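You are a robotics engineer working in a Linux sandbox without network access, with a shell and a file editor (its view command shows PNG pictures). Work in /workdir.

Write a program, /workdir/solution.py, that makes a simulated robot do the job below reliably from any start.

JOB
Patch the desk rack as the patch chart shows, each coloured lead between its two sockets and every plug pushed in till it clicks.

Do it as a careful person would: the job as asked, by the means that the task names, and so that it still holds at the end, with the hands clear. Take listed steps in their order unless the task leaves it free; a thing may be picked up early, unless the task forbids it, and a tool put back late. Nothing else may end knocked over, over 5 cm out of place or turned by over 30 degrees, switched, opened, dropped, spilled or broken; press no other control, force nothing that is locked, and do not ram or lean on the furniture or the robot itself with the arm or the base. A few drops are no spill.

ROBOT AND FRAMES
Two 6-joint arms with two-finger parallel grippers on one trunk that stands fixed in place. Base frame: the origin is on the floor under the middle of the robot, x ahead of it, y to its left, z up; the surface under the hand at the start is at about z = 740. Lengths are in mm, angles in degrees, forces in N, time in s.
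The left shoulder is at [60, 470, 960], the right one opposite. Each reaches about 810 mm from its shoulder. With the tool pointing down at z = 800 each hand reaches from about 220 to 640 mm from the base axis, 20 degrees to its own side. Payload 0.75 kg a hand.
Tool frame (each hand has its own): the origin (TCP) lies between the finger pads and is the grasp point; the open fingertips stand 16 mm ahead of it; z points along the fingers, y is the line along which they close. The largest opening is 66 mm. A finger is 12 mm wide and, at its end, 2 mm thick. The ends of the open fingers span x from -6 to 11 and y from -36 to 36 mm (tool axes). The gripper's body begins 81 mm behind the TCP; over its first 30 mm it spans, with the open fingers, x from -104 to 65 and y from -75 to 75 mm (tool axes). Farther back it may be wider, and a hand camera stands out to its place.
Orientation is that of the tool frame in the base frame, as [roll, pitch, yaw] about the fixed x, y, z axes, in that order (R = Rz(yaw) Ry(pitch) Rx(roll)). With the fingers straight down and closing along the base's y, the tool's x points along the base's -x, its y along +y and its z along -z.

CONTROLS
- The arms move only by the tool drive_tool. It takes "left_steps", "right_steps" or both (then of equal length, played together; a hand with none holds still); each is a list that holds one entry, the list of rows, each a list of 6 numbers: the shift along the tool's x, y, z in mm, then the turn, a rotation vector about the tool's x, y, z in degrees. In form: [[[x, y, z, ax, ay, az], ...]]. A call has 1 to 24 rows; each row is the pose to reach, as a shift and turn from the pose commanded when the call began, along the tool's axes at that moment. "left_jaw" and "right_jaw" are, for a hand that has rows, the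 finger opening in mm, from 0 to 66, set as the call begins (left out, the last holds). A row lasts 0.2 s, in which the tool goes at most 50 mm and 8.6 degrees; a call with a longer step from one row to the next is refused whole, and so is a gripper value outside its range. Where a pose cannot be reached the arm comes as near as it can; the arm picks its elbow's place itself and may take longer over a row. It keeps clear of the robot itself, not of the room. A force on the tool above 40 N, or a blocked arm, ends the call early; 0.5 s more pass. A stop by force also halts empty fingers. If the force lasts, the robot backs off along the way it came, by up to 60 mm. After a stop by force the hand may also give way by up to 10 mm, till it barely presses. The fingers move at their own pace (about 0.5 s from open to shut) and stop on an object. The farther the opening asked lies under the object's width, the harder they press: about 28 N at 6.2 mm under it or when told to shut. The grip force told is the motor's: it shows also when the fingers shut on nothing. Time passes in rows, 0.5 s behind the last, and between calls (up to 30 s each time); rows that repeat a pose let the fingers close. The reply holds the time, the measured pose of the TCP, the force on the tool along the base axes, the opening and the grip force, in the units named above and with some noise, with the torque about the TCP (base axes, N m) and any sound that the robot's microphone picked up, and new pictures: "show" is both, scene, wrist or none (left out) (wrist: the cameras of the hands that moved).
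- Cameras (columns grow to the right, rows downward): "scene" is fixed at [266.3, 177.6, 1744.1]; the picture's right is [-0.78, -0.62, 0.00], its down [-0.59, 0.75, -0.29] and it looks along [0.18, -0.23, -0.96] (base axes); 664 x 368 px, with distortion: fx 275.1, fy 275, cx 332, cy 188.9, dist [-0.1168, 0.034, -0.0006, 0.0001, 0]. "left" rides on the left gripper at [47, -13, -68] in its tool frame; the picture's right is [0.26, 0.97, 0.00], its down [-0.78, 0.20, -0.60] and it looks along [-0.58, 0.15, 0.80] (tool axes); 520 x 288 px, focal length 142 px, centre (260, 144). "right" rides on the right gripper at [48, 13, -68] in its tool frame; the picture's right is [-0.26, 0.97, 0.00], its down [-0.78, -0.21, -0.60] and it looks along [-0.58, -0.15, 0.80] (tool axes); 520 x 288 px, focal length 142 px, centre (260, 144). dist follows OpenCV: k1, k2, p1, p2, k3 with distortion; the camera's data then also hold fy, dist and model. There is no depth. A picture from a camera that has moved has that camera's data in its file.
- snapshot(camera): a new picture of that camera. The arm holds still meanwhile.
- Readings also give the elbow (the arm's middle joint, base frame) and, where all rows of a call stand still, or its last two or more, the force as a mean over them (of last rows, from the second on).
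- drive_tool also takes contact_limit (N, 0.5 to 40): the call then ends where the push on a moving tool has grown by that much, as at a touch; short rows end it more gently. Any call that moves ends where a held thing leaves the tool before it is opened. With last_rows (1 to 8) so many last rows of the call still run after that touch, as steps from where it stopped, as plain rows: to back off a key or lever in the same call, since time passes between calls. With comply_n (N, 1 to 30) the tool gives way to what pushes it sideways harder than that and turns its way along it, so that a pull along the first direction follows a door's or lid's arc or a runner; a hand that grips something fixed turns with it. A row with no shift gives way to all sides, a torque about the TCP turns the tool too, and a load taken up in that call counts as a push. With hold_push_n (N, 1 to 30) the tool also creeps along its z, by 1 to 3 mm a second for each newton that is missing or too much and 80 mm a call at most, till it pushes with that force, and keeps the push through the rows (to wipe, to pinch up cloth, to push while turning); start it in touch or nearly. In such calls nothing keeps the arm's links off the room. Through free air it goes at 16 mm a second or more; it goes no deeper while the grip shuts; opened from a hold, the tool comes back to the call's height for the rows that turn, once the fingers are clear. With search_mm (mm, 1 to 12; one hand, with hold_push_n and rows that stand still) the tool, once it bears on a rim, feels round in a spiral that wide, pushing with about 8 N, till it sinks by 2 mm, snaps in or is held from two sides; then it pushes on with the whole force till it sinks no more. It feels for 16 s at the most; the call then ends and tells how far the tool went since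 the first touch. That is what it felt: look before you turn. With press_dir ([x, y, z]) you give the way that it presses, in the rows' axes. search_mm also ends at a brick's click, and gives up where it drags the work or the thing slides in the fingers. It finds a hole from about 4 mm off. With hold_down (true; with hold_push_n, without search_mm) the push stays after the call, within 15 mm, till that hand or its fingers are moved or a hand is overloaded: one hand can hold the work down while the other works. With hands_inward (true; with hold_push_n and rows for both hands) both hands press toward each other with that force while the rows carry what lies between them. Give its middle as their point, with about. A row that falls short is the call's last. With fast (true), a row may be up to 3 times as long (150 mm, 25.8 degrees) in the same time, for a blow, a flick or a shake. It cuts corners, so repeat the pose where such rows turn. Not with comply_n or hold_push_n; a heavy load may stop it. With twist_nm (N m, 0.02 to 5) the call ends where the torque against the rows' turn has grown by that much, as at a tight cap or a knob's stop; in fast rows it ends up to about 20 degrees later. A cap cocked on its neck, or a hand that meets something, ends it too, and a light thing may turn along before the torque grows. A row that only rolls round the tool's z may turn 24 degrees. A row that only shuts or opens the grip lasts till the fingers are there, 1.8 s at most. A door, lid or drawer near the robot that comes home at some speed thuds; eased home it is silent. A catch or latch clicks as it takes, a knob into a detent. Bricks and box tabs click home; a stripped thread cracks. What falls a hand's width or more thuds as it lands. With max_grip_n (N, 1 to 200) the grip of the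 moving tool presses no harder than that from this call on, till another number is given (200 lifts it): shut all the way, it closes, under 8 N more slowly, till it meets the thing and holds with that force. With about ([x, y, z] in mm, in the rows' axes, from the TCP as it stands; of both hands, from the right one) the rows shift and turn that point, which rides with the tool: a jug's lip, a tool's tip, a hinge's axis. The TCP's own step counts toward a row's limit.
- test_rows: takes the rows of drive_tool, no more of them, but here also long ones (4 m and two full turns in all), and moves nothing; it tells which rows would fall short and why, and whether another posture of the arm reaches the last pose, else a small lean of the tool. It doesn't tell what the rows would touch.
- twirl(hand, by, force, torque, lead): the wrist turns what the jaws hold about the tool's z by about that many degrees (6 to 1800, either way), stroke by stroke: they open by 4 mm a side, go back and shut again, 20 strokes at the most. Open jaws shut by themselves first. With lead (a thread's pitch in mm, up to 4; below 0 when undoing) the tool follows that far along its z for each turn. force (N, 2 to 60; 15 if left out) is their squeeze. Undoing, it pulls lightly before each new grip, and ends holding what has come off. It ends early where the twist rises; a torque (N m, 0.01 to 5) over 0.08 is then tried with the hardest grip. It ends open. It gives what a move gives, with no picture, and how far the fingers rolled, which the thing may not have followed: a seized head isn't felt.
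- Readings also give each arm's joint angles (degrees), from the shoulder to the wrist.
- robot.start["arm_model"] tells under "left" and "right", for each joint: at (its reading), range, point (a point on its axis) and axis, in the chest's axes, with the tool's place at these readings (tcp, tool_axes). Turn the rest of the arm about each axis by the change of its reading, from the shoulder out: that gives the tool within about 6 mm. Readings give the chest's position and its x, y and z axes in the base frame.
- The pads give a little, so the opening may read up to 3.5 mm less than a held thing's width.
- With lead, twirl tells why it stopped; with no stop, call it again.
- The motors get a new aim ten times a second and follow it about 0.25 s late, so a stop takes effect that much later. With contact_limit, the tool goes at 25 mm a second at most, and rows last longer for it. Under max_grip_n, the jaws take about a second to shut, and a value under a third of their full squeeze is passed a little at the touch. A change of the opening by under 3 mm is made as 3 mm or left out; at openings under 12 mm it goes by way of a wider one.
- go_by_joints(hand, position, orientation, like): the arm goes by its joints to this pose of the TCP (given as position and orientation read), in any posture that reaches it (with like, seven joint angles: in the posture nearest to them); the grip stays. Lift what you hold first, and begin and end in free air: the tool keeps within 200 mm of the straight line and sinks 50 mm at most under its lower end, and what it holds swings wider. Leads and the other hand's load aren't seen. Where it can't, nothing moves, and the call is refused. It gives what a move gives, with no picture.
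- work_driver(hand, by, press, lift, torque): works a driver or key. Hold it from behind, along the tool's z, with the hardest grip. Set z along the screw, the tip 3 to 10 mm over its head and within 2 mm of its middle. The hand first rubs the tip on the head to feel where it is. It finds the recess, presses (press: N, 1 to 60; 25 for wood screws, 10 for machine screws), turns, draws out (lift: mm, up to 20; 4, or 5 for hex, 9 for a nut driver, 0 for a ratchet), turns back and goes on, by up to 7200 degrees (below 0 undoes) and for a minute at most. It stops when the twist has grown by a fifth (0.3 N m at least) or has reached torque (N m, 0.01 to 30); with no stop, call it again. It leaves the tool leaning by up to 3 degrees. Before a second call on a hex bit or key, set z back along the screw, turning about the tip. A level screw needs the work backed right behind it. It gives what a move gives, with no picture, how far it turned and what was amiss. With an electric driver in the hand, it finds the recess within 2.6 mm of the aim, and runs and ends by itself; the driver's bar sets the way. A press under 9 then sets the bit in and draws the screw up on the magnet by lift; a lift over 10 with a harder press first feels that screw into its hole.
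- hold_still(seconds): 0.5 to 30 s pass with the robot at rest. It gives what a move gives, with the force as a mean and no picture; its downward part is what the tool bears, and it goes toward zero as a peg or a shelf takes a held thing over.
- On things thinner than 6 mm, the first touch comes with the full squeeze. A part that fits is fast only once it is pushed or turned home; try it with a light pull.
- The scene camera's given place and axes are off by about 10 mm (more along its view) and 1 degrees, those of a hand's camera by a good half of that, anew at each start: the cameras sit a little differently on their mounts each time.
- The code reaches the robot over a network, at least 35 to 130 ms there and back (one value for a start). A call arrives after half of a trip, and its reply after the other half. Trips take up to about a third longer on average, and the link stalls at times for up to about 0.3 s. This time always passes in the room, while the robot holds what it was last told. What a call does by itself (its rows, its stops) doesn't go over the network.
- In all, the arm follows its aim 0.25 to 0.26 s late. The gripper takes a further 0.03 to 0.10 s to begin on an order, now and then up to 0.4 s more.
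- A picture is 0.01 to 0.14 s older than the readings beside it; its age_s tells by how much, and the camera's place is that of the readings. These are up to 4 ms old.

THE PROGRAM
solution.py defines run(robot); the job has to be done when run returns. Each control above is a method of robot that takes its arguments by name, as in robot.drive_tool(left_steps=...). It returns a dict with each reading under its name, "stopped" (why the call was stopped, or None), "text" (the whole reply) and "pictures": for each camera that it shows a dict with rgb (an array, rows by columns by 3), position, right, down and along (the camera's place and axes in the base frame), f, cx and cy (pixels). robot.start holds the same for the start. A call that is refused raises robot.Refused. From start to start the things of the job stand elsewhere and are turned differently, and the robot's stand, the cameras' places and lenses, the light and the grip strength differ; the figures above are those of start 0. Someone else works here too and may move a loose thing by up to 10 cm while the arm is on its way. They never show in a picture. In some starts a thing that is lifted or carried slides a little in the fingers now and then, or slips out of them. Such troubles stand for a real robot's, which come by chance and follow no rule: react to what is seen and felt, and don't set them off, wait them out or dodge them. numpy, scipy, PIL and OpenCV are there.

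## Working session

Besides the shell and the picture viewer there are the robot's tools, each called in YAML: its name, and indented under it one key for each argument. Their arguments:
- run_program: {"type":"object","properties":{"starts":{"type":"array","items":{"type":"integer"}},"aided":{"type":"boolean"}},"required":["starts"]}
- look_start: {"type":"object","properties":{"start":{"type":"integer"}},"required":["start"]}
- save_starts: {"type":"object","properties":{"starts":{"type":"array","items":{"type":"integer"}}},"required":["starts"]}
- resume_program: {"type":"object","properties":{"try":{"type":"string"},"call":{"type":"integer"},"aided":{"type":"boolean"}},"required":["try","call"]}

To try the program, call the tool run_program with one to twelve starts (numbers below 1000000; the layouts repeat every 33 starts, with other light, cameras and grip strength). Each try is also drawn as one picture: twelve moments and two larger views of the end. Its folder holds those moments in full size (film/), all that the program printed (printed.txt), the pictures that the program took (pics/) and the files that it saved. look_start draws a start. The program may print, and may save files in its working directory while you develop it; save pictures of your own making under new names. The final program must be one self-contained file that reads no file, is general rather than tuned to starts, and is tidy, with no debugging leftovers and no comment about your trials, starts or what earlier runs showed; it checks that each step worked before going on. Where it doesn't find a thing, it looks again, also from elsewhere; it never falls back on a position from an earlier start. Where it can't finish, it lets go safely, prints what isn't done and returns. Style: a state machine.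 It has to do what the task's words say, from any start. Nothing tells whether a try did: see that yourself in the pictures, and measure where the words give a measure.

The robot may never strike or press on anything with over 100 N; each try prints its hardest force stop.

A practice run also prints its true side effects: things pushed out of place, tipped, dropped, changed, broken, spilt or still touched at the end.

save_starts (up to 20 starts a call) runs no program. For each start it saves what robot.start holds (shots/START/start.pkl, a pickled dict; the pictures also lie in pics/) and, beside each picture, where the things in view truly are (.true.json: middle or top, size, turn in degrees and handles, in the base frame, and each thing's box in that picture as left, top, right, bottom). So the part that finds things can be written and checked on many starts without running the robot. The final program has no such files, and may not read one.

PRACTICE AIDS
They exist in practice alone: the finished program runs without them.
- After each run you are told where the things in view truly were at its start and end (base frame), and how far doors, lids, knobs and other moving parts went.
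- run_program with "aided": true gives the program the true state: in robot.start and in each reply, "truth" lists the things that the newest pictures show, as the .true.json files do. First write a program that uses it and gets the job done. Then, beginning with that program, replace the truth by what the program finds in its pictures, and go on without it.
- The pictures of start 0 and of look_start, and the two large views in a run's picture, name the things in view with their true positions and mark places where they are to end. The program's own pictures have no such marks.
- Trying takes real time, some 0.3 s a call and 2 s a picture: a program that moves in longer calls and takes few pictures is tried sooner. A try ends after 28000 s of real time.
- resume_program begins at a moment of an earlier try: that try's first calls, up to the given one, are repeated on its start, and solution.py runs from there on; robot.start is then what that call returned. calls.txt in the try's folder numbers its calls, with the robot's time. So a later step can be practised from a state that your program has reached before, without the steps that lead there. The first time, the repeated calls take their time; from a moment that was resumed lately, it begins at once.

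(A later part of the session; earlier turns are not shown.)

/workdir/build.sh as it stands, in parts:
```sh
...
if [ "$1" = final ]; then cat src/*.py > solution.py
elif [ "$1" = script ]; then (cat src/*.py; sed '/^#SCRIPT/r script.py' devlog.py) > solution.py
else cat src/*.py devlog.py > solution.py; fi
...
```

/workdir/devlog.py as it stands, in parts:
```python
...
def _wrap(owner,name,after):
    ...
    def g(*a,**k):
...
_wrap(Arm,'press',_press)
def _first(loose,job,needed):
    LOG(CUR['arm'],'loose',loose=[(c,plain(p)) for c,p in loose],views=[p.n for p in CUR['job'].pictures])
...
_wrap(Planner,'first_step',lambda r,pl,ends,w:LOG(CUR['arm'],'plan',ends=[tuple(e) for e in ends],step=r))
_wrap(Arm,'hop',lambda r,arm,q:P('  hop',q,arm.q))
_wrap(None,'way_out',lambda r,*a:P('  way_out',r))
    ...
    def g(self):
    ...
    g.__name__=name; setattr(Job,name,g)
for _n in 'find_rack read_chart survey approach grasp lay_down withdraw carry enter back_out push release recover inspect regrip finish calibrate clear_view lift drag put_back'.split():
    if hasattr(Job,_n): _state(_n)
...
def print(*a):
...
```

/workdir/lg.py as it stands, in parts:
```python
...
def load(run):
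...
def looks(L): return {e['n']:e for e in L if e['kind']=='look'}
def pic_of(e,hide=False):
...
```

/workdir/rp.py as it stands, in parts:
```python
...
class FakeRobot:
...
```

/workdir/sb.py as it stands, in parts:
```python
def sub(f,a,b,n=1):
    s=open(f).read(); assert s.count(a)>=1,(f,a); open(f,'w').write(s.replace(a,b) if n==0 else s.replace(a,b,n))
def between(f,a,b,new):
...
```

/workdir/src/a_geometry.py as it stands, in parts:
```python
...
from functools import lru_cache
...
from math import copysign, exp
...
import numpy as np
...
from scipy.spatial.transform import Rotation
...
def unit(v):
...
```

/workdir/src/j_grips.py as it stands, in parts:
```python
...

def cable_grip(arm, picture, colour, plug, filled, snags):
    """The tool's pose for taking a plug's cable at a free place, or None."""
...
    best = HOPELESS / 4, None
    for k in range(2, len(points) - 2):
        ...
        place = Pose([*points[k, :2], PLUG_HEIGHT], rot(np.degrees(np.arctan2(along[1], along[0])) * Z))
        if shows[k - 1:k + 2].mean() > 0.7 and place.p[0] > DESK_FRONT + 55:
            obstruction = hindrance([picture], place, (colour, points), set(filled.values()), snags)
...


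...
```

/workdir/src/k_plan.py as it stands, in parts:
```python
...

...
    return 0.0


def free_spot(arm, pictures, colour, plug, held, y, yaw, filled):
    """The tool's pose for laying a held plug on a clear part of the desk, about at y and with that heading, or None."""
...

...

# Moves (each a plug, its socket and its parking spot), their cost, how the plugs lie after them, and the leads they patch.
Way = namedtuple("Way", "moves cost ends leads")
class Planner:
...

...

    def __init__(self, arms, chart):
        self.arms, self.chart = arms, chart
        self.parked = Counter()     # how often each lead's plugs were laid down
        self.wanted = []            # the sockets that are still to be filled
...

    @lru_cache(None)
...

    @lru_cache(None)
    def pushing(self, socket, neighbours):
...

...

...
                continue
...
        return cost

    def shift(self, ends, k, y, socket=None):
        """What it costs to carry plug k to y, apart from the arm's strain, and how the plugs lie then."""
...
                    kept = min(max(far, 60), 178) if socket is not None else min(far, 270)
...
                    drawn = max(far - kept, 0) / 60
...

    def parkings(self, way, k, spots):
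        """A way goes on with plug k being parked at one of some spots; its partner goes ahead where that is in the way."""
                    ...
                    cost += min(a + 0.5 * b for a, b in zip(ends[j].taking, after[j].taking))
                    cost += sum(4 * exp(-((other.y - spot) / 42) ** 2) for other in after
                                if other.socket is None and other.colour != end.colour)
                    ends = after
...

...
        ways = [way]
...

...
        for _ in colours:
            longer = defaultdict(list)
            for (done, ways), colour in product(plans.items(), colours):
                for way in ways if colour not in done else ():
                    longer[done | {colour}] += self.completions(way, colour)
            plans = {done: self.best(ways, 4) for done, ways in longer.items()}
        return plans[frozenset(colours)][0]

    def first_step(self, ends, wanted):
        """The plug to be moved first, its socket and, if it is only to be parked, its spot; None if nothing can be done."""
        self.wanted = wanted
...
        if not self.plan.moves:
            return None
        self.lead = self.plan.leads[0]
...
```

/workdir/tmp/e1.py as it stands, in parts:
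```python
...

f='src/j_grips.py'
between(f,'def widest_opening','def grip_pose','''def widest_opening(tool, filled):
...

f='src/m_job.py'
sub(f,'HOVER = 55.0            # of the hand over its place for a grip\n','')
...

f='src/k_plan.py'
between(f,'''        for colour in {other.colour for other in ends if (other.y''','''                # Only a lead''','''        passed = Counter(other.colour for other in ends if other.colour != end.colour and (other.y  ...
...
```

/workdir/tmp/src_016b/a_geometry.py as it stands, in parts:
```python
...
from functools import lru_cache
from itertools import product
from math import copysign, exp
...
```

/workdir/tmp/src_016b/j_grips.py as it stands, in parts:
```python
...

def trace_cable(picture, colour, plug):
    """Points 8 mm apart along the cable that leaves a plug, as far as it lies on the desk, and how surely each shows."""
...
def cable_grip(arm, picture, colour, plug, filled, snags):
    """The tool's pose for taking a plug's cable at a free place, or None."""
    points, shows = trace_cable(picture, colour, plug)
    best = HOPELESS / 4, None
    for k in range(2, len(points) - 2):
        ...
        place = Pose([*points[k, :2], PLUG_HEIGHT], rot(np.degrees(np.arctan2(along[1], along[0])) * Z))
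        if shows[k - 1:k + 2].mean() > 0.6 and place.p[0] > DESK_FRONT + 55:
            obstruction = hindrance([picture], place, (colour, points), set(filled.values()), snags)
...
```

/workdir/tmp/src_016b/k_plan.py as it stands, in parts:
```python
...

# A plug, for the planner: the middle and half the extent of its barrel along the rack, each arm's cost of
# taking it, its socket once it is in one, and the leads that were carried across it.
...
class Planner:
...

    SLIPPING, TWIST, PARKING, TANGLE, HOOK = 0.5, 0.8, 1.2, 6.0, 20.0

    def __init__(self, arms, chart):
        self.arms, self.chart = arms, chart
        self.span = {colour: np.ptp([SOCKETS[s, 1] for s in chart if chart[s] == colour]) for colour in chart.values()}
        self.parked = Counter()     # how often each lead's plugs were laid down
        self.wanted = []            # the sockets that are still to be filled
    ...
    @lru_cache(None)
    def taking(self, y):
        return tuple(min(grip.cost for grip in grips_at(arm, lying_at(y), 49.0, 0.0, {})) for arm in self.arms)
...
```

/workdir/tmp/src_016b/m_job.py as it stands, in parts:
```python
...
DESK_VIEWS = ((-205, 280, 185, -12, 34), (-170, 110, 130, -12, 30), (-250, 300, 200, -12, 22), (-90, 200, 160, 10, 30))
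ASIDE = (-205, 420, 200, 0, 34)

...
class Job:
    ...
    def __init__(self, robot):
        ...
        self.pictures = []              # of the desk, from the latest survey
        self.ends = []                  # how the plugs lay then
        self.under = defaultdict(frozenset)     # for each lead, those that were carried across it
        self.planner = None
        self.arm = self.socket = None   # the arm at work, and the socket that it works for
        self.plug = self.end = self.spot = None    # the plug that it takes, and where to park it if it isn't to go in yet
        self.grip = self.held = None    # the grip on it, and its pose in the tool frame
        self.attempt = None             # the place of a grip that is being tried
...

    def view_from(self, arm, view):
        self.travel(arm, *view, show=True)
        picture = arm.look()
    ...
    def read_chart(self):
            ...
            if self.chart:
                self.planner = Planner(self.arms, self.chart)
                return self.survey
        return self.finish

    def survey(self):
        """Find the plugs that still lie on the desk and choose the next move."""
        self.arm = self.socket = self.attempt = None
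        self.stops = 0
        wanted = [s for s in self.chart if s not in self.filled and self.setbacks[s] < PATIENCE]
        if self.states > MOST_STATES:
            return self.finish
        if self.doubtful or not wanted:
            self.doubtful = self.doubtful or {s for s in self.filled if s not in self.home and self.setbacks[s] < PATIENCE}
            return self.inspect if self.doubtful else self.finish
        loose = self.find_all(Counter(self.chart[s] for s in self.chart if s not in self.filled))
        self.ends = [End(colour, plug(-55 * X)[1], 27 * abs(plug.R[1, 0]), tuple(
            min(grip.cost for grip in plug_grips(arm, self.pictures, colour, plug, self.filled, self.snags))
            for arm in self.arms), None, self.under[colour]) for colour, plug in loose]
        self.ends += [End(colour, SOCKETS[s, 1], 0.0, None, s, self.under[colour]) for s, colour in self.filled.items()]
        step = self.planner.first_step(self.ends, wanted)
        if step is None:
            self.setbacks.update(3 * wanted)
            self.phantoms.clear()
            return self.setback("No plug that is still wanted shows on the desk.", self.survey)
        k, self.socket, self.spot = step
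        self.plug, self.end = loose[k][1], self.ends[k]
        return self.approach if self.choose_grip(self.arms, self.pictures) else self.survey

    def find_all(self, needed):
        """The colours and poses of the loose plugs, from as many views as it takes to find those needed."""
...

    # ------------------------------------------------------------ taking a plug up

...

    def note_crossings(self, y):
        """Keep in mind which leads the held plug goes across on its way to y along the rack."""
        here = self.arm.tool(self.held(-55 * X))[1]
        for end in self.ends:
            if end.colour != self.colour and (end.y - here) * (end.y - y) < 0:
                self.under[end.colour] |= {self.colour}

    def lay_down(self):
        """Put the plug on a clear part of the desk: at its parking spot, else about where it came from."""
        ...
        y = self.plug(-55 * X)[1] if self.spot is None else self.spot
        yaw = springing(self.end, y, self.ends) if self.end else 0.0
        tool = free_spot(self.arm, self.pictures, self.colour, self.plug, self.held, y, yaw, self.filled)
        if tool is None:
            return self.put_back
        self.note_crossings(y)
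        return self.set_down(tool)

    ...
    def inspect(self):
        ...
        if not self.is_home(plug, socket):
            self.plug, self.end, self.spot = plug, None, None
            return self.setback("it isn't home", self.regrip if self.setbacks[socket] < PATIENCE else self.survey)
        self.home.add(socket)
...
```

```bash
cd /workdir && ls src && cat > src/j_cables.py <<'EOF'


# ---------------------------------------------------------------- cables

def paint_seen(pictures, colour, points):
    """How surely each point has a colour, in the first of some pictures that has it in view."""
    values = np.full(points.shape[:-1], np.nan)
    for picture in pictures:
        unseen = np.isnan(values)
        if unseen.any():
            uv = picture.project(picture.camera, points[unseen])
            values[unseen] = np.where(picture.free(uv, 0), sample(picture.paints[PAINT[colour]], uv), np.nan)
    return np.nan_to_num(values, nan=0.3)


def trace_cable(pictures, colour, plug, steps, goal=None):
    """Points 8 mm apart along the cable that leaves a plug on the desk; if a goal is given, they lead there."""
    bends = np.radians([-22, -13, -6, 0, 6, 13, 22])
    paths = plug([[(-86.0, y, 0)] for y in (-6, -3, 0, 3, 6)]) * [1, 1, 0] + 3 * Z
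    angles, scores = np.full(5, np.radians(yaw_of(plug) + 180)), -0.3 * np.abs(np.arange(-2, 3))
    for left in range(steps, 0, -1):
        angles = (angles[:, None] + bends).ravel()
        along = np.stack([np.cos(angles), np.sin(angles), 0 * angles], 1)
        paths = np.repeat(paths, len(bends), 0)
        ends = paths[:, -1] + 8 * along
        paths = np.concatenate([paths, ends[:, None]], 1)
        across = ends + np.multiply.outer([-1.5, 0, 1.5], np.cross(Z, along))
        scores = (scores[:, None] - 2.5 * bends ** 2).ravel() + paint_seen(pictures, colour, across).mean(0)
        if goal is not None:
            scores -= np.maximum(np.linalg.norm(ends - goal, axis=1) / 8 - left, 0)
        order = np.argsort(-scores)
        _, distinct = np.unique(np.rint(np.c_[ends[order, :2] / 1.5, 10 * angles[order]]), axis=0, return_index=True)
        keep = order[np.sort(distinct)[:400]]
        paths, angles, scores = paths[keep], angles[keep], scores[keep]
    return paths[0]


def trace_lead(pictures, colour, first, second):
    """A line along a lead from plug to plug, with a straight piece from each plug to the rack."""
    lines = []
    for start, stop, order in ((first, second, 1), (second, first, -1)):
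        line = trace_cable(pictures, colour, start, 50, stop(-70 * X))
        lines.append(line[:np.linalg.norm(line - stop(-88 * X), axis=1).argmin() + 1][::order])
    line = max(lines, key=lambda line: paint_seen(pictures, colour, line).sum())
    barrels = np.array([plug(-55 * X) for plug in (first, second)])
    return np.vstack([barrels[0] * Y, barrels[0], line, barrels[1], barrels[1] * Y])


def crossings(first, second):
    """Where two lines cross, seen from above: for each crossing, the number of points along either line."""
    a, b, offset = np.diff(first, axis=0)[:, None], np.diff(second, axis=0), second[:-1] - first[:-1, None]
    shares = np.stack([np.cross(offset, b)[..., 2], np.cross(offset, a)[..., 2]], -1) / (np.cross(a, b)[..., 2:] + 1e-9)
    inside = ((shares >= 0) & (shares < 1)).all(-1)
    return np.argwhere(inside) + shares[inside]


def unbroken(pictures, colour, line, place):
    """How surely a lead shows all the way past a place on its line."""
    points = np.stack([np.interp(place + np.linspace(-1, 1, 17), np.arange(len(line)), row) for row in line.T], 1)
    across = np.cross(Z, unit(points[-1] - points[0]))
    return paint_seen(pictures, colour, points + np.linspace(-2, 2, 5)[:, None, None] * across).max(0).min()


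# ---------------------------------------------------------------- how the leads are wound round each other
# For each other lead a plug has a mark, a whole number: along a cable, the mark is mirrored in that of each cable
# it passes under. The spread of the four marks of two leads is their winding, however their slack lies.

APART, CROSSED = 1, 2       # windings; with a higher one two leads are hooked into each other

# A plug: its lead's colour, the middle and half the extent of its barrel along the rack, each arm's cost of
# taking it, its socket once it is in one, and its marks.
End = namedtuple("End", "colour y half taking socket marks")


def read_marks(pictures, leads):
    """The marks that the plugs of two leads, each given as its colour and its plugs, have for the other lead."""
    lines = [trace_lead(pictures, *lead) for lead in leads]
    places = crossings(*lines)
    votes = np.array([unbroken(pictures, leads[0][0], lines[0], s) - unbroken(pictures, leads[1][0], lines[1], t)
                      for s, t in places] + [0.0])
    lower = (np.where(np.abs(votes) > 0.4, votes, max(votes, key=abs))[:-1] > 0).astype(int)
    for k, line in enumerate(lines):
        # A plug is lifted on its way to the rack, so it goes over whatever lies there.
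        lower[(places[:, k] < 1) | (places[:, k] > len(line) - 2)] = 1 - k

    def piece(k, place):
        return k * (np.sum(lower == 0) + 1) + np.sum(places[lower == k, k] < place)

    rules = np.eye(len(places) + 2)
    for place, k in zip(places, lower):
        before = piece(k, place[k])
        rules[before + 1, before] += 1
        rules[before + 1, piece(1 - k, place[1 - k])] -= 2
    marks = np.linalg.inv(rules)[:, piece(1, 0)] * np.linalg.det(rules)
    return [[round(marks[piece(k, place)]) for place in (0, np.inf)] for k in (0, 1)]


def winding(ends, first, second):
    marks = [end.marks[second if end.colour == first else first] for end in ends if end.colour in (first, second)]
    return max(marks) - min(marks)


def passed(ends, k, y):
    """The plugs that plug k passes on its way to y, in their order."""
    return sorted((j for j, end in enumerate(ends) if (end.y - ends[k].y) * (end.y - y) < 0),
                  key=lambda j: abs(ends[j].y - ends[k].y))


def exchanged(ends, upper, lower):
    """The plugs after one of them has gone across another."""
    over, under = ends[upper], ends[lower]
    if over.colour == under.colour:
        marks = {colour: 2 * over.marks[colour] - mark for colour, mark in under.marks.items()}
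    else:
        marks = {**under.marks, over.colour: 2 * over.marks[under.colour] - under.marks[over.colour]}
    return [*ends[:lower], under._replace(marks=marks), *ends[lower + 1:]]


def moved(ends, k, end, carried):
    """The plugs after plug k has come to lie as end does.

    Carried, it goes over the others. If it has slid there, it undoes a crossing where it can, and else
    goes over loose plugs and under those in sockets."""
    for j in passed(ends, k, end.y):
        options = [exchanged(ends, k, j)]
        if not carried:
            options.insert(ends[j].socket is None, exchanged(ends, j, k))
            options.sort(key=lambda option: sum(winding(option, end.colour, colour) for colour in ends[k].marks))
        ends = options[0]
    return [*ends[:k], end._replace(marks=ends[k].marks), *ends[k + 1:]]


def separate_leads(colours):
    """The plugs of leads that lie side by side, out of the way."""
    return [End(colour, 1000.0 + 10 * rank + plug, 0.0, None, None,
                {other: int(colour < other) for other in colours if other != colour})
            for rank, colour in enumerate(colours) for plug in range(2)]


def followed(ends, seen):
    """The plugs as they are seen now, with the marks that they have come by; those that aren't seen come last."""
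    distance = [[(new.y - old.y) ** 2 + 1e9 * (new.colour != old.colour) for old in ends] for new in seen]
    order = list(linear_sum_assignment(np.reshape(distance, (-1, len(ends))))[1])
    ends = [ends[k] for k in order] + [end._replace(socket=None) for k, end in enumerate(ends) if k not in order]
    for k in sorted(range(len(seen)), key=lambda k: -abs(seen[k].y - ends[k].y)):
        ends = moved(ends, k, seen[k], False)
    return ends
EOF
python - <<'EOF'
from sb import *
sub('src/a_geometry.py','from itertools import product','from itertools import combinations, product')
sub('src/a_geometry.py','from scipy.optimize import least_squares','from scipy.optimize import least_squares, linear_sum_assignment')
between('src/j_grips.py','def trace_cable(','def cable_grip(','')
sub('src/j_grips.py','''    points, shows = trace_cable(picture, colour, plug)
''','''    points = trace_cable([picture], colour, plug, 17)
    shows = paint_seen([picture], colour, points)
''')
sub('src/j_grips.py','if shows[k - 1:k + 2].mean() > 0.6 and','if shows[k - 1:k + 2].mean() > 0.7 and')

f='src/k_plan.py'
between(f,'# A plug, for the planner','# Moves (each','')
sub(f,'''    SLIPPING, TWIST, PARKING, TANGLE, HOOK = 0.5, 0.8, 1.2, 6.0, 20.0
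''','''    TWIST, PARKING, TANGLE, HOOK = 0.8, 1.2, 3.0, 20.0
''')
sub(f,'''        self.span = {colour: np.ptp([SOCKETS[s, 1] for s in chart if chart[s] == colour]) for colour in chart.values()}
''','')
between(f,'''    def taking(self, y):''','''    @lru_cache(None)
    def pushing''','''    def taking(self, y, yaw):
        plug = lying_at(y, -45 - abs(yaw) / 2, yaw)
        return tuple(min(grip.cost for grip in grips_at(arm, plug, 49.0, 0.0, {})) for arm in self.arms)

''')
between(f,'    def lying(self','    def parkings(','''    def lying(self, ends, k, y):
        """Plug k as it would lie loose at y."""
        yaw = springing(ends, k, y)
        return ends[k]._replace(y=y, half=27 * abs(heading(yaw)[1]), taking=self.taking(round(y / 20) * 20, round(yaw / 11) * 11))

    def crossing(self, ends, k, after):
        """The cost of carrying plug k to where it is afterwards, for the leads that it crosses or is hooked into."""
        end, there = ends[k], after[k]
        crossed = {ends[j].colour for j in passed(ends, k, there.y)}
        lead = [mate for mate in after if mate.colour == end.colour]
        cost = self.TWIST * (end.colour in crossed)
        for colour in end.marks:
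            if colour not in crossed and not self.hooked:
                continue
            before, now = winding(ends, end.colour, colour), winding(after, end.colour, colour)
            if now > CROSSED:
                cost += self.HOOK * max(now - before, 0) + abs(there.y - end.y) / 25
            if colour in crossed and now >= before:
                others = [other for other in ends if other.colour == colour]
                cost += sum(other.socket is None for other in others) * (self.TANGLE if there.socket is None else self.TWIST)
                if before == APART and (others[0].y - end.y) * (others[-1].y - end.y) < 0:
                    # It lies within the other lead's loop, and only being pulled tight draws it out from under that.
                    cost += 0.5 if all(mate.socket is not None for mate in lead) else self.TANGLE
        return cost

    def shift(self, ends, k, y, socket=None):
        """What it costs to carry plug k to y, apart from the arm's strain, and how the plugs lie then."""
        end = ends[k]
        after = moved(ends, k, self.lying(ends, k, y) if socket is None else end._replace(y=y, socket=socket), True)
        cost = self.covering(end, ends) + self.crossing(ends, k, after)
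        for j, mate in enumerate(ends):
            if j != k and mate.colour == end.colour:
                far = abs(y - mate.y)
                if mate.socket is None and far > 30:
                    kept = min(max(far, 60), 178) if socket is not None else min(far, 270)
                    trails = y + copysign(kept, mate.y - y)
                    drawn = max(far - kept, 0) / 60
                    cost += drawn ** 2 + min(drawn, 0.5) * self.covering(mate, ends)
                    cost += self.HOOK * bool(passed(after, j, trails))
                    cost += (j in passed(ends, k, y)) * (socket is not None) * far / 100
                    if abs(kept - far) > 5 or kept > (100 if socket is None else 75):
                        after = moved(after, j, self.lying(after, j, trails), False)
                elif mate.socket is not None and socket is None:
                    cost += (max(far - 125, 0) / 12) ** 2 + (max(55 - far, 0) / 10) ** 2
        return cost, after

''')
between(f,'def springing(','def free_spot(','''def springing(ends, k, y):
    """The heading to which its cable turns plug k if that lies at y: a lead is a springy hairpin."""
    for j, mate in enumerate(ends):
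        if j != k and mate.colour == ends[k].colour:
            opening = y - mate.y - copysign(HAIRPIN, ends[k].y - mate.y)
            return min(max(opening * (0.2 if mate.socket is None else 0.42), -58), 58)
    return 0.0


''')
between(f,'    def first_step(',None,'''    def unwindings(self, way, pair):
        """A way goes on with plugs of two leads being carried back across each other, room being made where needed."""
        plugs = [k for k, end in enumerate(way.ends) if end.colour in pair]
        loose = [k for k in plugs if way.ends[k].socket is None]
        ways = [way]
        for k in loose:
            ways += [longer for way in ways if len(way.moves) < len(ways[0].moves) + 2
                     for longer in self.parkings(way, k, [way.ends[k].y + step for step in (-60, 60)])]
        return self.best([longer for way in ways for k, j in product(loose, plugs) if way.ends[k].colour != way.ends[j].colour
                          for longer in self.parkings(way, k, [way.ends[j].y + copysign(gap, way.ends[j].y - way.ends[k].y)
                                                               for gap in (30, 55)])
                          if winding(longer.ends, *pair) < winding(ways[0].ends, *pair)], 3)

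    def whole(self, way):
        """The best way on till all leads are patched."""
        colours = sorted({self.chart[s] for s in self.wanted})
        plans = {frozenset(): [way]}
        for _ in colours:
            longer = defaultdict(list)
            for (done, ways), colour in product(plans.items(), colours):
                for way in ways if colour not in done else ():
                    longer[done | {colour}] += self.completions(way, colour)
            plans = {done: self.best(ways, 4) for done, ways in longer.items()}
        return plans[frozenset(colours)][0]

    def first_step(self, ends, wanted):
        """The plug to be moved first, its socket and, if it is only to be parked, its spot; None if nothing can be done."""
        self.wanted = wanted
        pairs = list(combinations(sorted({end.colour for end in ends}), 2))
        self.hooked = any(winding(ends, *pair) > CROSSED for pair in pairs)
        openings = [Way([], 0.0, ends, [])]
        for pair in pairs:
            ways = openings[:1]
            while ways and winding(ways[0].ends, *pair) > APART and sum(
                    end.colour in pair and end.socket is None for end in ends) > 2:
                ways = self.best([longer for way in ways for longer in self.unwindings(way, pair)], 3)
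                openings += ways[:2]
        self.plan = min(map(self.whole, openings), key=lambda way: way.cost)
        if not self.plan.moves:
            return None
        self.lead = self.plan.leads[0]
        return self.plan.moves[0]
''')
EOF
```

```text
a_geometry.py
b_picture.py
c_rack.py
d_fingers.py
e_plug.py
f_chart.py
g_kinematics.py
h_errors.py
i_arm.py
j_grips.py
k_plan.py
m_job.py
```

```bash
cd /workdir && python - <<'EOF'
from sb import *
f='src/k_plan.py'
sub(f,'''            if colour not in crossed and not self.hooked:
                continue
''','')
sub(f,'''        pairs = list(combinations(sorted({end.colour for end in ends}), 2))
        self.hooked = any(winding(ends, *pair) > CROSSED for pair in pairs)
''','')
sub(f,'for pair in pairs:','for pair in combinations(sorted({end.colour for end in ends}), 2):')
f='src/m_job.py'
sub(f,'''        self.ends = []                  # how the plugs lay then
        self.under = defaultdict(frozenset)     # for each lead, those that were carried across it
''','''        self.ends = []                  # how the plugs lie and their leads are wound
''')
sub(f,'''        self.plug = self.end = self.spot = None    # the plug that it takes, and where to park it if it isn't to go in yet
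''','''        self.plug = self.index = None   # the plug that it takes, and which of the ends that is
        self.spot = None                # where to park it if it isn't to go in yet
''')
sub(f,'''ASIDE = (-205''','''LOOP_VIEWS = [(-185, y, 95, 0, 15) for y in (350, 250, 150, 50)]
ASIDE = (-205''')
sub(f,'''                self.planner = Planner(self.arms, self.chart)
                return self.survey
        return self.finish
''','''                self.planner = Planner(self.arms, self.chart)
                self.ends = separate_leads(sorted(set(self.chart.values())))
                return self.study_leads
        return self.finish

    def study_leads(self):
        """Look at the leads' loops from close by, to see which lie on others or are hooked into them."""
        loose = self.find_all()
        pictures = []
        for arm in self.arms:
            pictures += [self.view_from(arm, view, jaw=66) for view in LOOP_VIEWS]
            self.travel(arm, *DESK_VIEWS[0])
        plugs = defaultdict(list)
        for k, (colour, _) in enumerate(loose):
            plugs[colour].append(k)
        for pair in combinations([colour for colour in plugs if len(plugs[colour]) == 2], 2):
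            leads = [(colour, *(loose[k][1] for k in plugs[colour])) for colour in pair]
            loops = [(first(-200 * X) + second(-200 * X)) / 2 for _, first, second in leads]
            if np.linalg.norm(loops[0] - loops[1]) < 250:
                pictures.sort(key=lambda picture: abs(picture.camera(70 * Z)[1] - np.mean(loops, 0)[1]))
                for colour, other, marks in zip(pair, pair[::-1], read_marks(pictures + self.pictures, leads)):
                    for k, mark in zip(plugs[colour], marks):
                        self.ends[k].marks[other] = mark
        return self.survey
''')
sub(f,'''    def view_from(self, arm, view):
        self.travel(arm, *view, show=True)''','''    def view_from(self, arm, view, jaw=14):
        self.travel(arm, *view, jaw=jaw, show=True)''')
between(f,'''        loose = self.find_all(Counter(''','''        if step is None:''','''        loose = self.find_all()
        step = self.planner.first_step(self.ends[:len(loose) + len(self.filled)], wanted)
''')
sub(f,'''        k, self.socket, self.spot = step
        self.plug, self.end = loose[k][1], self.ends[k]
''','''        self.index, self.socket, self.spot = step
        self.plug = loose[self.index][1]
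''')
between(f,'    def find_all(','    # ------------------------------------------------------------ taking a plug up','''    def find_all(self):
        """The colours and poses of the loose plugs, from as many views as it takes; they come first among the ends."""
        needed = Counter(colour for socket, colour in self.chart.items() if socket not in self.filled)
        self.pictures = [self.view_from(arm, DESK_VIEWS[0]) for arm in self.arms]
        for view in DESK_VIEWS[1:] + (None,):
            loose = [(colour, plug) for colour, count in needed.items() for plug in find_loose(
                self.pictures, colour, count, [pose for name, pose in self.phantoms if name == colour])]
            if len(loose) == sum(needed.values()) or view is None:
                break
            for arm in self.arms:
                self.pictures.append(self.view_from(arm, view))
                self.travel(arm, *DESK_VIEWS[0])
        seen = [End(colour, float(plug(-55 * X)[1]), 27 * abs(plug.R[1, 0]), tuple(
            min(grip.cost for grip in plug_grips(arm, self.pictures, colour, plug, self.filled, self.snags))
            for arm in self.arms), None, None) for colour, plug in loose]
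        seen += [End(colour, float(SOCKETS[socket, 1]), 0.0, None, socket, None) for socket, colour in self.filled.items()]
        self.ends = followed(self.ends, seen)
        return loose

''')
between(f,'    def note_crossings(','    def lay_down(','''    def note_crossings(self, y):
        """Keep in mind what the held plug goes across on its way to y along the rack."""
        self.ends = moved(self.ends, self.index, self.ends[self.index]._replace(y=float(y)), True)

''')
sub(f,'''        yaw = springing(self.end, y, self.ends) if self.end else 0.0
''','''        yaw = springing(self.ends, self.index, y)
''')
sub(f,'''        self.note_crossings(y)
        return self.set_down(tool)''','''        self.note_crossings(tool(self.held(-55 * X))[1])
        return self.set_down(tool)''')
sub(f,'''            self.plug, self.end, self.spot = plug, None, None
''','''            self.plug, self.spot = plug, None
            self.index = int(np.argmin([abs(end.y - SOCKETS[socket, 1]) + 1e4 * (end.colour != self.colour) for end in self.ends]))
''')
f='devlog.py'
sub(f,"def _first(loose,job,needed):","def _first(loose,job):")
sub(f,"finish calibrate","finish study_leads calibrate")
sub(f,"_wrap(Arm,'hop'","""def _wind(ends):
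    return ' '.join('%s%s=%d'%(a[0],b[0],winding(ends,a,b)) for a,b in combinations(sorted({e.colour for e in ends}),2) if winding(ends,a,b)>1)
_wrap(Planner,'first_step',lambda r,pl,ends,w:P('  plan [%s] %.1f'%(_wind(ends),pl.plan.cost),' '.join('%s%.0f%s'%(ends[k].colour[0],ends[k].y,'>%d'%so if sp is None else '~%.0f'%sp) for k,so,sp in pl.plan.moves)))
_wrap(None,'read_marks',lambda r,p,leads:P('  marks',leads[0][0],leads[1][0],r))
_wrap(Arm,'hop'""")
EOF
cat dev.py | head -20; grep -n "needed\|self.end\b" src/m_job.py; ./build.sh
cat > fe2.py <<'EOF'
"""offline plans: fe2.py starts [v] ; uses study pictures of run 17 where there are some"""
from sv import *
import os
st=pickle.load(open('shots/0/start.pkl','rb')); ORG=pickle.load(open('tmp/ORG.pkl','rb'))
A=[Arm(FakeRobot(st),h) for h in HANDS]
chart={1: "red", 2: "red", 3: "yellow", 4: "yellow", 5: "blue", 9: "blue", 6: "white", 10: "white",7: "green", 11: "green"}
def wind(ends): return ' '.join('%s%s=%d'%(a[0],b[0],winding(ends,a,b)) for a,b in combinations(sorted({e.colour for e in ends}),2) if winding(ends,a,b)>1)
def first(s):
    fs=sorted(glob.glob('runs/0*_start%d/log.pkl'%s))[::-1]
    for f in fs:
        L=pickle.load(open(f,'rb'))
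        if any(e['kind']=='loose' for e in L): return L
for s in eval('['+sys.argv[1]+']'):
    L=first(s); K=looks(L); loose,views=loose_of(L); o=K[views[0]]['origin']
    for a in A: a.errors=Errors(a.kinematics,o,15)
    PL=Planner(A,chart); D=[pic_of(K[n]) for n in views]
    seen=[End(c,float(p(-55*X)[1]),float(27*abs(p.R[1,0])),tuple(min(g.cost for g in plug_grips(a,D,c,p,{},[])) for a in A),None,None) for c,p in loose]
    ends=followed(separate_leads(sorted(LEAD_COLOURS)),seen)
    P=[pic_of(e) for e in L if e['kind']=='look' and e['state'] in ('study','study_leads') and e['rep'][e['h']+'_gripper_width']>60]
    if P:
        plugs=defaultdict(list)
        for k,(c,_) in enumerate(loose): plugs[c].append(k)
        for pair in combinations([c for c in plugs if len(plugs[c])==2],2):
            leads=[(c,*(loose[k][1] for k in plugs[c])) for c in pair]
            loops=[(a(-200*X)+b(-200*X))/2 for _,a,b in leads]
            if np.linalg.norm(loops[0]-loops[1])<250:
                P.sort(key=lambda p:abs(p.camera(70*Z)[1]-np.mean(loops,0)[1]))
                for c,other,marks in zip(pair,pair[::-1],read_marks(P+D,leads)):
                    for k,m in zip(plugs[c],marks): ends[k].marks[other]=m
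    ends=ends[:len(loose)]
    print(s,'o%.0f,%.0f'%tuple(o[:2]),'[%s]'%wind(ends),end=' '); T=[]
    for it in range(26):
        W=[s for s in chart if all(e.socket!=s for e in ends)]
        if not W: break
        t=time.time(); r=PL.first_step(ends,W); T.append(time.time()-t)
        if r is None: break
        k,so,spot=r; e=ends[k]
        if len(sys.argv)>2: print('\n   [%s] %.1f'%(wind(ends),PL.plan.cost),' '.join('%s%d%s'%(ends[k].colour[0],k,'>%d'%so if sp is None else '~%.0f'%sp) for k,so,sp in PL.plan.moves),end=' || ')
        c,ends=PL.shift(ends,k,float(SOCKETS[so,1]) if spot is None else spot,so if spot is None else None)
        if spot is not None: PL.parked[e.colour]+=1
        print('%s%.0f%s%s'%(e.colour[0],e.y,'>%d'%so if spot is None else '~%.0f'%spot,'(%.0f)'%c if c>2.5 else ''),end=' ',flush=True)
    print('[%s] | %.0fs max %.0f'%(wind(ends),sum(T),max(T)))
EOF
(python fe2.py 1,3,4,8,11,13 > tmp/p1.txt 2>&1 & python fe2.py 15,17,19,27,30,32 > tmp/p2.txt 2>&1; wait); cat tmp/p1.txt tmp/p2.txt
```

```text
import glob,pickle,time,json,sys
for _f in sorted(glob.glob('/workdir/src/*.py')): exec(compile(open(_f).read(),_f,'exec'))
from mont import mont
np.set_printoptions(suppress=True,precision=2,linewidth=170)
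def bgr(pic,s=1):
    return cv2.resize(np.clip(pic.rgb[...,::-1],0,255).astype(np.uint8),None,fx=s,fy=s,interpolation=cv2.INTER_CUBIC)
def dots(im,uv,s,col=(255,0,255),r=1):
    for u in np.asarray(uv).reshape(-1,2):
        if np.abs(u).max()<5000: cv2.circle(im,tuple(np.rint(((u+.5)*s-.5)*16).astype(int)),int(r*16),col,-1,cv2.LINE_AA,4)
def rectify(pic,cam,o,a,b,w,h,img=None):
    i,j=np.meshgrid(np.arange(w),np.arange(h))
    uv=pic.project(cam,np.array(o,float)+i[...,None]*np.array(a,float)+j[...,None]*np.array(b,float))
    return cv2.remap(pic.rgb if img is None else img,uv.astype(np.float32),None,cv2.INTER_CUBIC),pic.free(uv)
def read_pose(rep,h): return Pose(rep[h+'_position'],Rotation.from_euler('xyz',rep[h+'_orientation'],degrees=True).as_matrix())
COLS=('yellow','red','white','blue','green')
def truth(s):
    T=json.load(open(glob.glob(f'shots/{s}/pics/*scene*.true.json')[0]))['things']
    return [(t['name'].split()[0],Pose(np.array(t['centre'])+41*heading(t['yaw']+90),rot((t['yaw']+90)*Z))) for t in T if t['name'].endswith('plug')]
def yaw_of(p): return np.degrees(np.arctan2(p.R[1,0],p.R[0,0]))
def scatter(x,y,c=None,title='',w=250,h=250):
192:        needed = Counter(colour for socket, colour in self.chart.items() if socket not in self.filled)
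195:            loose = [(colour, plug) for colour, count in needed.items() for plug in find_loose(
197:            if len(loose) == sum(needed.values()) or view is None:
2371 solution.py
1 o546,49 [ry=3] y229~144 y279~366 r174>2 r128>1(4) w21~-55 w73>6 y366>4 y160>3 b-135>9 b-84>5 w-55~-105 g-320>11 g-250>7 w-105>10 [bg=2 bw=2 gw=2] | 83s max 33
3 o517,-108 [] y295~416 y256~366 r201>1 r150>2 w30>6 w81~105 b-93>5 b-128>9 g-301>11 g-249>7 w105>10 y366>3 y354>4 [bg=2 bw=2 gw=2] | 23s max 8
4 o546,-15 [ry=3] b-93>9 g-297>11 g-243>7 w20>6 w72>10 y301~365(3) r125>1 y262~122 r183>2 y365>3 y116>4 b-116>5 [bg=2 bw=2 gw=2] | 68s max 29
8 o532,23 [ry=3] g-257~-366 g-208>11 w10>6 w61>10 r124~45(3) y294>4 r174~299 y244>3 r45>2 r299>1 b-126>9 b-78>5 g-366>7 [bg=2 bw=2 gw=2] | 107s max 32
11 o534,-4 [] y306>3 r126>2 r74>1 w10>6 g-271~-365 g-218>11 b-151>9(3) b-116>5 w-60>10 g-365>7 y352>4(3) [bg=2 bw=2 gw=2] | 14s max 7
13 o575,5 [bg=3] y339~432 y288~366 r170>2 r119>1 w16~-54 w68>6 b-157>9 b-103>5(7) w-60~-105 g-287>11 g-239>7 w-105>10 y366>3 y354>4 [bg=2 bw=2 gw=2] | 117s max 31
15 o511,-125 [rw=3] r68~-34 b-162~-121 b-215>9 w-4>10(5) r-34~55 w-66>6 y314~366 y265>3 r119>2 r66>1 b-121>5 g-338~-365 g-287>11 g-365>7 y354>4 [bg=2 bw=2 gw=2] | 112s max 41
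17 o508,-55 [] y291~366 y239~189 r129>2 r79>1 w-12~105 b-178>9 b-116>5 w-54>6 g-309>11 g-250>7 w105>10 y366>4 y189>3 [bg=2 bw=2 gw=2] | 31s max 11
19 o567,43 [] r137~45 y243>4 r181~231 y278>3 r45>1 r231>2 g-264>11 w-12>6 g-212~-366 w-65>10 b-147~-57 b-57>5(4) b-128>9 g-366>7 [bg=2 bw=2 gw=2] | 35s max 9
27 o570,-26 [bw=3] b-139~-199 y328~366 y279~189 r130>2 r80>1 w-23~-122 w25>6 b-199>9 b-91>5 g-282~-255 g-332>11 g-255>7 w-122>10 y366>4 y189>3 [bg=2 bw=2 gw=2] | 174s max 37
30 o485,-21 [rw=3] b-91>9 w-9>6 r88~30 g-309>11 g-250>7 w60>10 y263~366 y211~189 r133>2(5) r66>1 y366>4 y189>3 b-116>5 [bg=2 bw=2 gw=2] | 103s max 42
32 o561,37 [] g-304~-365 g-252>11 w-12~-55 w31>6 w-55>10 y268~366 r182>1 y214~189 r143>2 y366>4 y189>3 b-150~-60 b-60>5(5) b-128>9 g-365>7 [bg=2 bw=2 gw=2] | 38s max 11
```

```bash
cd /workdir && python - <<'EOF'
from sb import *
f='src/j_cables.py'
sub(f,'''# taking it, its socket once it is in one, and its marks.
End = namedtuple("End", "colour y half taking socket marks")''','''# taking it, its socket once it is in one, its marks, and the leads that were carried across it.
End = namedtuple("End", "colour y half taking socket marks under", defaults=(None, None, frozenset()))''')
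between(f,'def moved(','def separate_leads(','''def moved(ends, k, end, carried):
    """The plugs after plug k has come to lie as end does.

    Carried, it goes over the others. If it has slid there, it undoes a crossing where it can, and else
    goes over loose plugs and under those in sockets."""
    for j in passed(ends, k, end.y):
        after = exchanged(ends, k, j)
        if not carried:
            options = [after, exchanged(ends, j, k)][::1 if ends[j].socket is None else -1]
            after = min(options, key=lambda option: sum(winding(option, end.colour, colour) for colour in ends[k].marks))
        elif ends[j].colour != end.colour and winding(after, end.colour, ends[j].colour) > winding(ends, end.colour, ends[j].colour):
            after[j] = after[j]._replace(under=after[j].under | {end.colour})
        ends = after
    return [*ends[:k], end._replace(marks=ends[k].marks, under=ends[k].under), *ends[k + 1:]]


''')
f='src/k_plan.py'
sub(f,'''    TWIST, PARKING, TANGLE, HOOK = 0.8, 1.2, 3.0, 20.0
''','''    SLIPPING, TWIST, PARKING, TANGLE, HOOK = 0.5, 0.8, 1.2, 3.0, 20.0
''')
sub(f,'''        self.parked = Counter() ''','''        self.span = {colour: np.ptp([SOCKETS[s, 1] for s in chart if chart[s] == colour]) for colour in chart.values()}
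        self.parked = Counter() ''')
between(f,'    def crossing(self','    def shift(self','''    def crossing(self, ends, k, after):
        """The cost of carrying plug k to where it is afterwards, for the leads that it crosses or is hooked into."""
        end, there = ends[k], after[k]
        crossed = Counter(ends[j].colour for j in passed(ends, k, there.y))
        lead = [mate for mate in after if mate.colour == end.colour]
        cost, may_slip = self.TWIST * crossed[end.colour], all(mate.socket is not None for mate in lead)
        for colour in end.marks:
            now = winding(after, end.colour, colour)
            cost += (now > CROSSED) * abs(there.y - end.y) / 25
            if crossed[colour] and now >= winding(ends, end.colour, colour):
                loose = sum(other.socket is None for other in ends if other.colour == colour)
                cost += loose * (self.TANGLE if there.socket is None else self.TWIST)
                if now > CROSSED or any(colour in mate.under for mate in lead):
                    # Only a lead that ends up tighter than the one above it draws itself out from under that.
                    tighter = self.span[end.colour] > max(self.span[colour], CABLE_LENGTH / 2)
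                    cost += self.SLIPPING if may_slip and tighter and crossed[colour] == 1 and now <= CROSSED and not loose else self.HOOK
                    may_slip = False
        return cost

''')
sub(f,'''                    cost += sum(4 * exp(-((other.y - spot) / 42) ** 2) for other in after
                                if other.socket is None and other.colour != end.colour)''','''                    cost += sum(4 * exp(-((other.y - spot) / 42) ** 2) + 20 * exp(-((other.y - spot) / 16) ** 2)
                                for other in after if other.socket is None and other.colour != end.colour)''')
sub('src/m_job.py',"for arm in self.arms), None, None) for colour, plug in loose]","for arm in self.arms)) for colour, plug in loose]")
sub('src/m_job.py',"0.0, None, socket, None) for socket","0.0, None, socket) for socket")
EOF
(python fe2.py 1,3,4,8,11,13 > tmp/p1.txt 2>&1 & python fe2.py 15,17,19,27,30,32 > tmp/p2.txt 2>&1; wait); cat tmp/p1.txt tmp/p2.txt
```

```text
1 o546,49 [ry=3] w21~-55 w73>6 r128~68 y229~122 y279~366 r68>2 r174>1 y366>3 y116>4 b-135>9 b-84>5 w-55~-105 g-320>11 g-250>7 w-105>10 [bg=2 bw=2 gw=2] | 126s max 31
3 o517,-108 [] y295~416 y256~366 r201>1 r150>2 w81~155 w30~105 b-93>5 b-128>9 g-301>11 g-249>7 w105>6 w155>10 y366>3 y354>4 [bg=2 bw=2 gw=2] | 24s max 9
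4 o546,-15 [ry=3] w20~-54 w72>6 b-142>9 b-93>5 w-60~-105 g-297>11 g-243>7 w-105>10 y301~365(3) r125>1 y262~122 r183>2 y365>3 y116>4 [bg=2 bw=2 gw=2] | 88s max 26
8 o532,23 [ry=3] y294~365(3) r174>1 y365~415 y244~366 r132>2 w61~155 w10~105 g-208>11 b-78>5 b-126>9 w105~-72 w155>6 y366>3 y354>4 w-72~-105 g-250>7 w-105>10 [bg=2 bw=2 gw=2] | 80s max 28
11 o534,-4 [] y352~416 y306~366 r126>1 r132>2 y366>3 y354>4 w10>6 g-271~-365 g-218>11 b-151>9(3) b-116>5 w-60>10 g-365>7 [bg=2 bw=2 gw=2] | 22s max 8
13 o575,5 [bg=3] y339~432 y288~366 r170>2 r119>1 w16~-54 w68>6 b-157>9 b-103>5(7) w-60~-105 g-287>11 g-239>7 w-105>10 y366>3 y354>4 [bg=2 bw=2 gw=2] | 143s max 37
15 o511,-125 [rw=3] w-55~-115 r68~-59 w-4~174 y314~432 y265~366 r119>2(6) r66>1 w174>6 y366>3 y354>4 b-162>9 b-236>5 g-338~-365 g-287>11 w-96>10 g-365>7 [bg=2 bw=2 gw=2] | 136s max 41
17 o508,-55 [] y291~432 y239~366 r129>2 r79>1 b-178>9 b-116>5 w-54~-122 w-12>6 g-309>11 g-250>7 w-122>10 y366>3 y354>4 [bg=2 bw=2 gw=2] | 20s max 8
19 o567,43 [] y287~416 y243~366 r181>2 r137>1 g-212>11 b-147>5(3) b-128>9 w-12>6 w-65~-105 g-250>7 w-105>10 y366>3 y354>4 [bg=2 bw=2 gw=2] | 19s max 7
27 o570,-26 [bw=3] y328~432 y279~366 r130>2 r80>1 w25~105(3) b-139>5 b-91>9 w-23~-122 w105>6 y366>3 y354>4 g-282~-255 g-332>11 g-255>7 w-122>10 [bg=2 bw=2 gw=2] | 98s max 28
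30 o485,-21 [rw=3] w-9~-69 r88~-16 r133~73 w39~128 y263~416 y211~366 r73>2(3) r66>1 w128>6 y366>3 y354>4 b-91>5(3) b-128>9 w-69~-105 g-309>11 g-250>7 w-105>10 [bg=2 bw=2 gw=2] | 169s max 45
32 o561,37 [] w-12~-55 w31>6 b-150>5 b-128>9 y268~416 y214~366 r182>2 r143>1 w-55~-105 g-304>11 g-252>7 w-105>10 y366>3 y354>4 [bg=2 bw=2 gw=2] | 32s max 12
```

```bash
cd /workdir && python - <<'EOF'
from sb import *
f='src/j_cables.py'
sub(f,'''        elif ends[j].colour != end.colour and winding(after, end.colour, ends[j].colour) > winding(ends, end.colour, ends[j].colour):
''','''        elif ends[j].colour != end.colour and len({mate.marks[ends[j].colour] for mate in ends if mate.colour == end.colour}) == 1:
''')
EOF
(python fe2.py 1,4,8 v > tmp/p1.txt 2>&1 & python fe2.py 15,27,30 v > tmp/p2.txt 2>&1; wait); cat tmp/p1.txt tmp/p2.txt | grep -E "^[0-9]|=3|ry=2|rw=2|\| [0-9]+s" | cut -c1-230
```

```text
1 o546,49 [ry=3] 
   [ry=3] 29.7 w6~-55 w7>6 b4>9 b5>5 w6~-105 g8>11 g9>7 w6>10 y2~365 r1>1 y3~122 r0>2 y2>3 y3>4 || w21~-55 
   [ry=3] 24.3 w7>6 b4>9 b5>5 w6~-105 g8>11 g9>7 w6>10 y2~365 r1>1 y3~122 r0>2 y2>3 y3>4 || w73>6 
   [ry=3] 23.6 r1~68 y3~119 r0~334 y2>3 r1>2 r0>1 y3>4 b4>9 b5>5 w6~-105 g8>11 g9>7 w6>10 || r128~68 
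   [ry=3] 19.0 y3~119 r0~334 y2>3 r1>2 r0>1 y3>4 b4>9 b5>5 w6~-105 g8>11 g9>7 w6>10 || y229~119 
   [ry=2] 15.4 r0~334 y2>3 r1>2 r0>1 y3>4 b4>9 b5>5 w6~-105 g8>11 g9>7 w6>10 || r174~334 
   [bg=2 gw=2] 1.6 w6>10 || w-105>10 [bg=2 bw=2 gw=2] | 138s max 36
4 o546,-15 [ry=3] 
   [ry=3] 23.2 w6~-54 w7>6 b4>9 b5>5 w6~-105 g9>11 g8>7 w6>10 y3~365 r0>1 y2~122 r1>2 y3>3 y2>4 || w20~-54 
   [ry=3] 19.2 w7>6 b4>9 b5>5 w6~-105 g9>11 g8>7 w6>10 y3~365 r0>1 y2~122 r1>2 y3>3 y2>4 || w72>6 
   [ry=3] 18.8 b4>9 b5>5 w6~-105 g9>11 g8>7 w6>10 y3~365 r0>1 y2~122 r1>2 y3>3 y2>4 || b-142>9 
   [ry=3] 18.6 b5>5 w6~-105 g9>11 g8>7 w6>10 y3~365 r0>1 y2~122 r1>2 y3>3 y2>4 || b-93>5 
   [ry=3] 17.5 w6~-105 g9>11 g8>7 w6>10 y3~365 r0>1 y2~122 r1>2 y3>3 y2>4 || w-60~-105 
   [ry=3] 15.3 g9>11 g8>7 w6>10 y3~365 r0>1 y2~122 r1>2 y3>3 y2>4 || g-297>11 
   [ry=3] 14.5 g8>7 w6>10 y3~365 r0>1 y2~122 r1>2 y3>3 y2>4 || g-243>7 
   [bg=2 gw=2 ry=3] 14.0 w6>10 y3~365 r0>1 y2~122 r1>2 y3>3 y2>4 || w-105>10 
   [bg=2 bw=2 gw=2 ry=3] 12.9 y3~365 r0>1 y2~122 r1>2 y3>3 y2>4 || y301~365(3) 
   [bg=2 bw=2 gw=2 ry=3] 7.9 r0>1 y2~122 r1>2 y3>3 y2>4 || r125>1 
   [bg=2 bw=2 gw=2 ry=2] 5.5 y2~122 r1>2 y3>3 y2>4 || y262~122 
   [bg=2 bw=2 gw=2] 0.4 y2>4 || y116>4 [bg=2 bw=2 gw=2] | 126s max 38
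8 o532,23 [ry=3] 
   [ry=3] 32.4 y2~365 r1>1 y2~416 y3~366 r0>2 w7~155 w6~105 g9>11 b4>5 b5>9 w6~-72 w7~-22 y3>3 y2>4 w6~-105 w7>6 g8>7 w6>10 || y294~365(3) 
   [ry=3] 26.9 r1>1 y2~416 y3~366 r0>2 w7~155 w6~105 g9>11 b4>5 b5>9 w6~-72 w7~-22 y3>3 y2>4 w6~-105 w7>6 g8>7 w6>10 || r174>1 
   [ry=2] 26.5 y2~415 y3~365 r0>2 w7~155 w6~105 g9>11 b4>5 b5>9 w6~-72 w7~-22 y3>3 y2>4 w6~-105 w7>6 g8>7 w6>10 || y365~415 
   [ry=2] 23.9 y3~366 r0>2 w7~155 w6~105 g9>11 b4>5 b5>9 w6~-72 w7~-22 y3>3 y2>4 w6~-105 w7>6 g8>7 w6>10 || y244~366 
   [bg=2 gw=2] 1.1 w6>10 || w-105>10 [bg=2 bw=2 gw=2] | 107s max 36
15 o511,-125 [rw=3] 
   [rw=3] 43.0 y2~432 y3~366 r0>1 r1>2 b4>9 b5>5 g8~-365 g9>11 w7>6 w6>10 g8>7 y3>3 y2>4 || y314~432 
   [rw=3] 40.6 y3~366 r0>1 r1>2 b4>9 b5>5 g8~-365 g9>11 w7>6 w6>10 g8>7 y3>3 y2>4 || y265~366 
   [rw=3] 38.5 r0>1 r1>2 b4>9 b5>5 g8~-365 g9>11 w7>6 w6>10 g8>7 y3>3 y2>4 || r119>1(9) 
   [rw=3] 29.5 r1>2 b4>9 b5>5 g8~-365 g9>11 w7>6 w6>10 g8>7 y3>3 y2>4 || r132>2(4) 
   [rw=3] 24.8 b4>9 b5>5 g8~-365 g9>11 w7>6 w6>10 g8>7 y3>3 y2>4 || b-162>9 
   [rw=3] 23.5 b5>5 g8~-365 g9>11 w7>6 w6>10 g8>7 y3>3 y2>4 || b-236>5 
   [rw=3] 20.5 g8~-365 g9>11 w7>6 w6>10 y3>3 y2>4 g8>7 || g-338~-365 
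   [rw=3] 17.5 g9>11 w7>6 w6>10 y3>3 y2>4 g8>7 || g-287>11 
   [rw=3] 16.1 w7>6 w6>10 g8>7 y3>3 y2>4 || w-4>6 
   [rw=3] 15.6 w6>10 g8>7 y3>3 y2>4 || w-55>10(8) 
   [bw=2 rw=3] 7.6 g8>7 y3>3 y2>4 || g-365>7 
   [bg=2 bw=2 gw=2 rw=3] 5.7 y3>3 y2>4 || y366>3 
   [bg=2 bw=2 gw=2 rw=3] 2.9 y2>4 || y354>4 [bg=2 bw=2 gw=2 rw=3] | 146s max 45
27 o570,-26 [bw=3] 
   [bw=3] 27.7 y2~432 y3~366 r1>2 r0>1 w6~105 b4>5 b5>9 w7~-122 w6>6 y3>3 y2>4 g8~-255 g9>11 g8>7 w7>10 || y328~432 
   [bw=3] 25.3 y3~366 r1>2 r0>1 w6~105 b4>5 b5>9 w7~-122 w6>6 y3>3 y2>4 g8~-255 g9>11 g8>7 w7>10 || y279~366 
   [bw=3] 22.5 r1>2 r0>1 w6~105 b4>5 b5>9 w7~-122 w6>6 y3>3 y2>4 g8~-255 g9>11 g8>7 w7>10 || r130>2 
   [bw=3] 22.3 r0>1 w6~105 b4>5 b5>9 w7~-122 w6>6 y3>3 y2>4 g8~-255 g9>11 g8>7 w7>10 || r80>1 
   [bw=3] 21.3 w6~105 b4>5 b5>9 w7~-122 w6>6 y3>3 y2>4 g8~-255 g9>11 g8>7 w7>10 || w25~105(3) 
   [bw=3] 16.0 b4>5 b5>9 w7~-122 w6>6 y3>3 y2>4 g8~-255 g9>11 g8>7 w7>10 || b-139>5 
   [bg=2 gw=2] 1.2 w7>10 || w-122>10 [bg=2 bw=2 gw=2] | 130s max 39
30 o485,-21 [rw=3] 
   [rw=3] 48.3 y2~416 y3~366 r1>2 r0>1 y3>3 y2>4 w7~-55 w6>6 b5>5 b4>9 w7~-105 g8>11 g9>7 w7>10 || y263~416 
   [rw=3] 44.7 y3~366 r1>1 r0>2 w7~-55 w6>6 b5>5 b4>9 y3>3 y2>4 w7~-105 g8>11 g9>7 w7>10 || y211~366 
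   [rw=3] 36.3 w7~-69 r0~-16 w6~188 r0~55 w6>6 r1>2 r0>1 b5>5 b4>9 w7~-105 g8>11 g9>7 y3>3 y2>4 w7>10 || w-9~-69 
   [rw=3] 26.2 r0~-16 w6~188 r0~55 w6>6 r1>2 r0>1 b5>5 b4>9 y3>3 y2>4 w7~-105 g8>11 g9>7 w7>10 || r88~-16 
   [rw=2] 22.6 w6~188 r0~55 w6>6 r1>2 r0>1 b5>5 b4>9 w7~-105 g8>11 g9>7 w7>10 y3>3 y2>4 || w39~188 
   [bg=2 bw=2 gw=2] 2.8 y2>4 || y354>4 [bg=2 bw=2 gw=2] | 219s max 54
```

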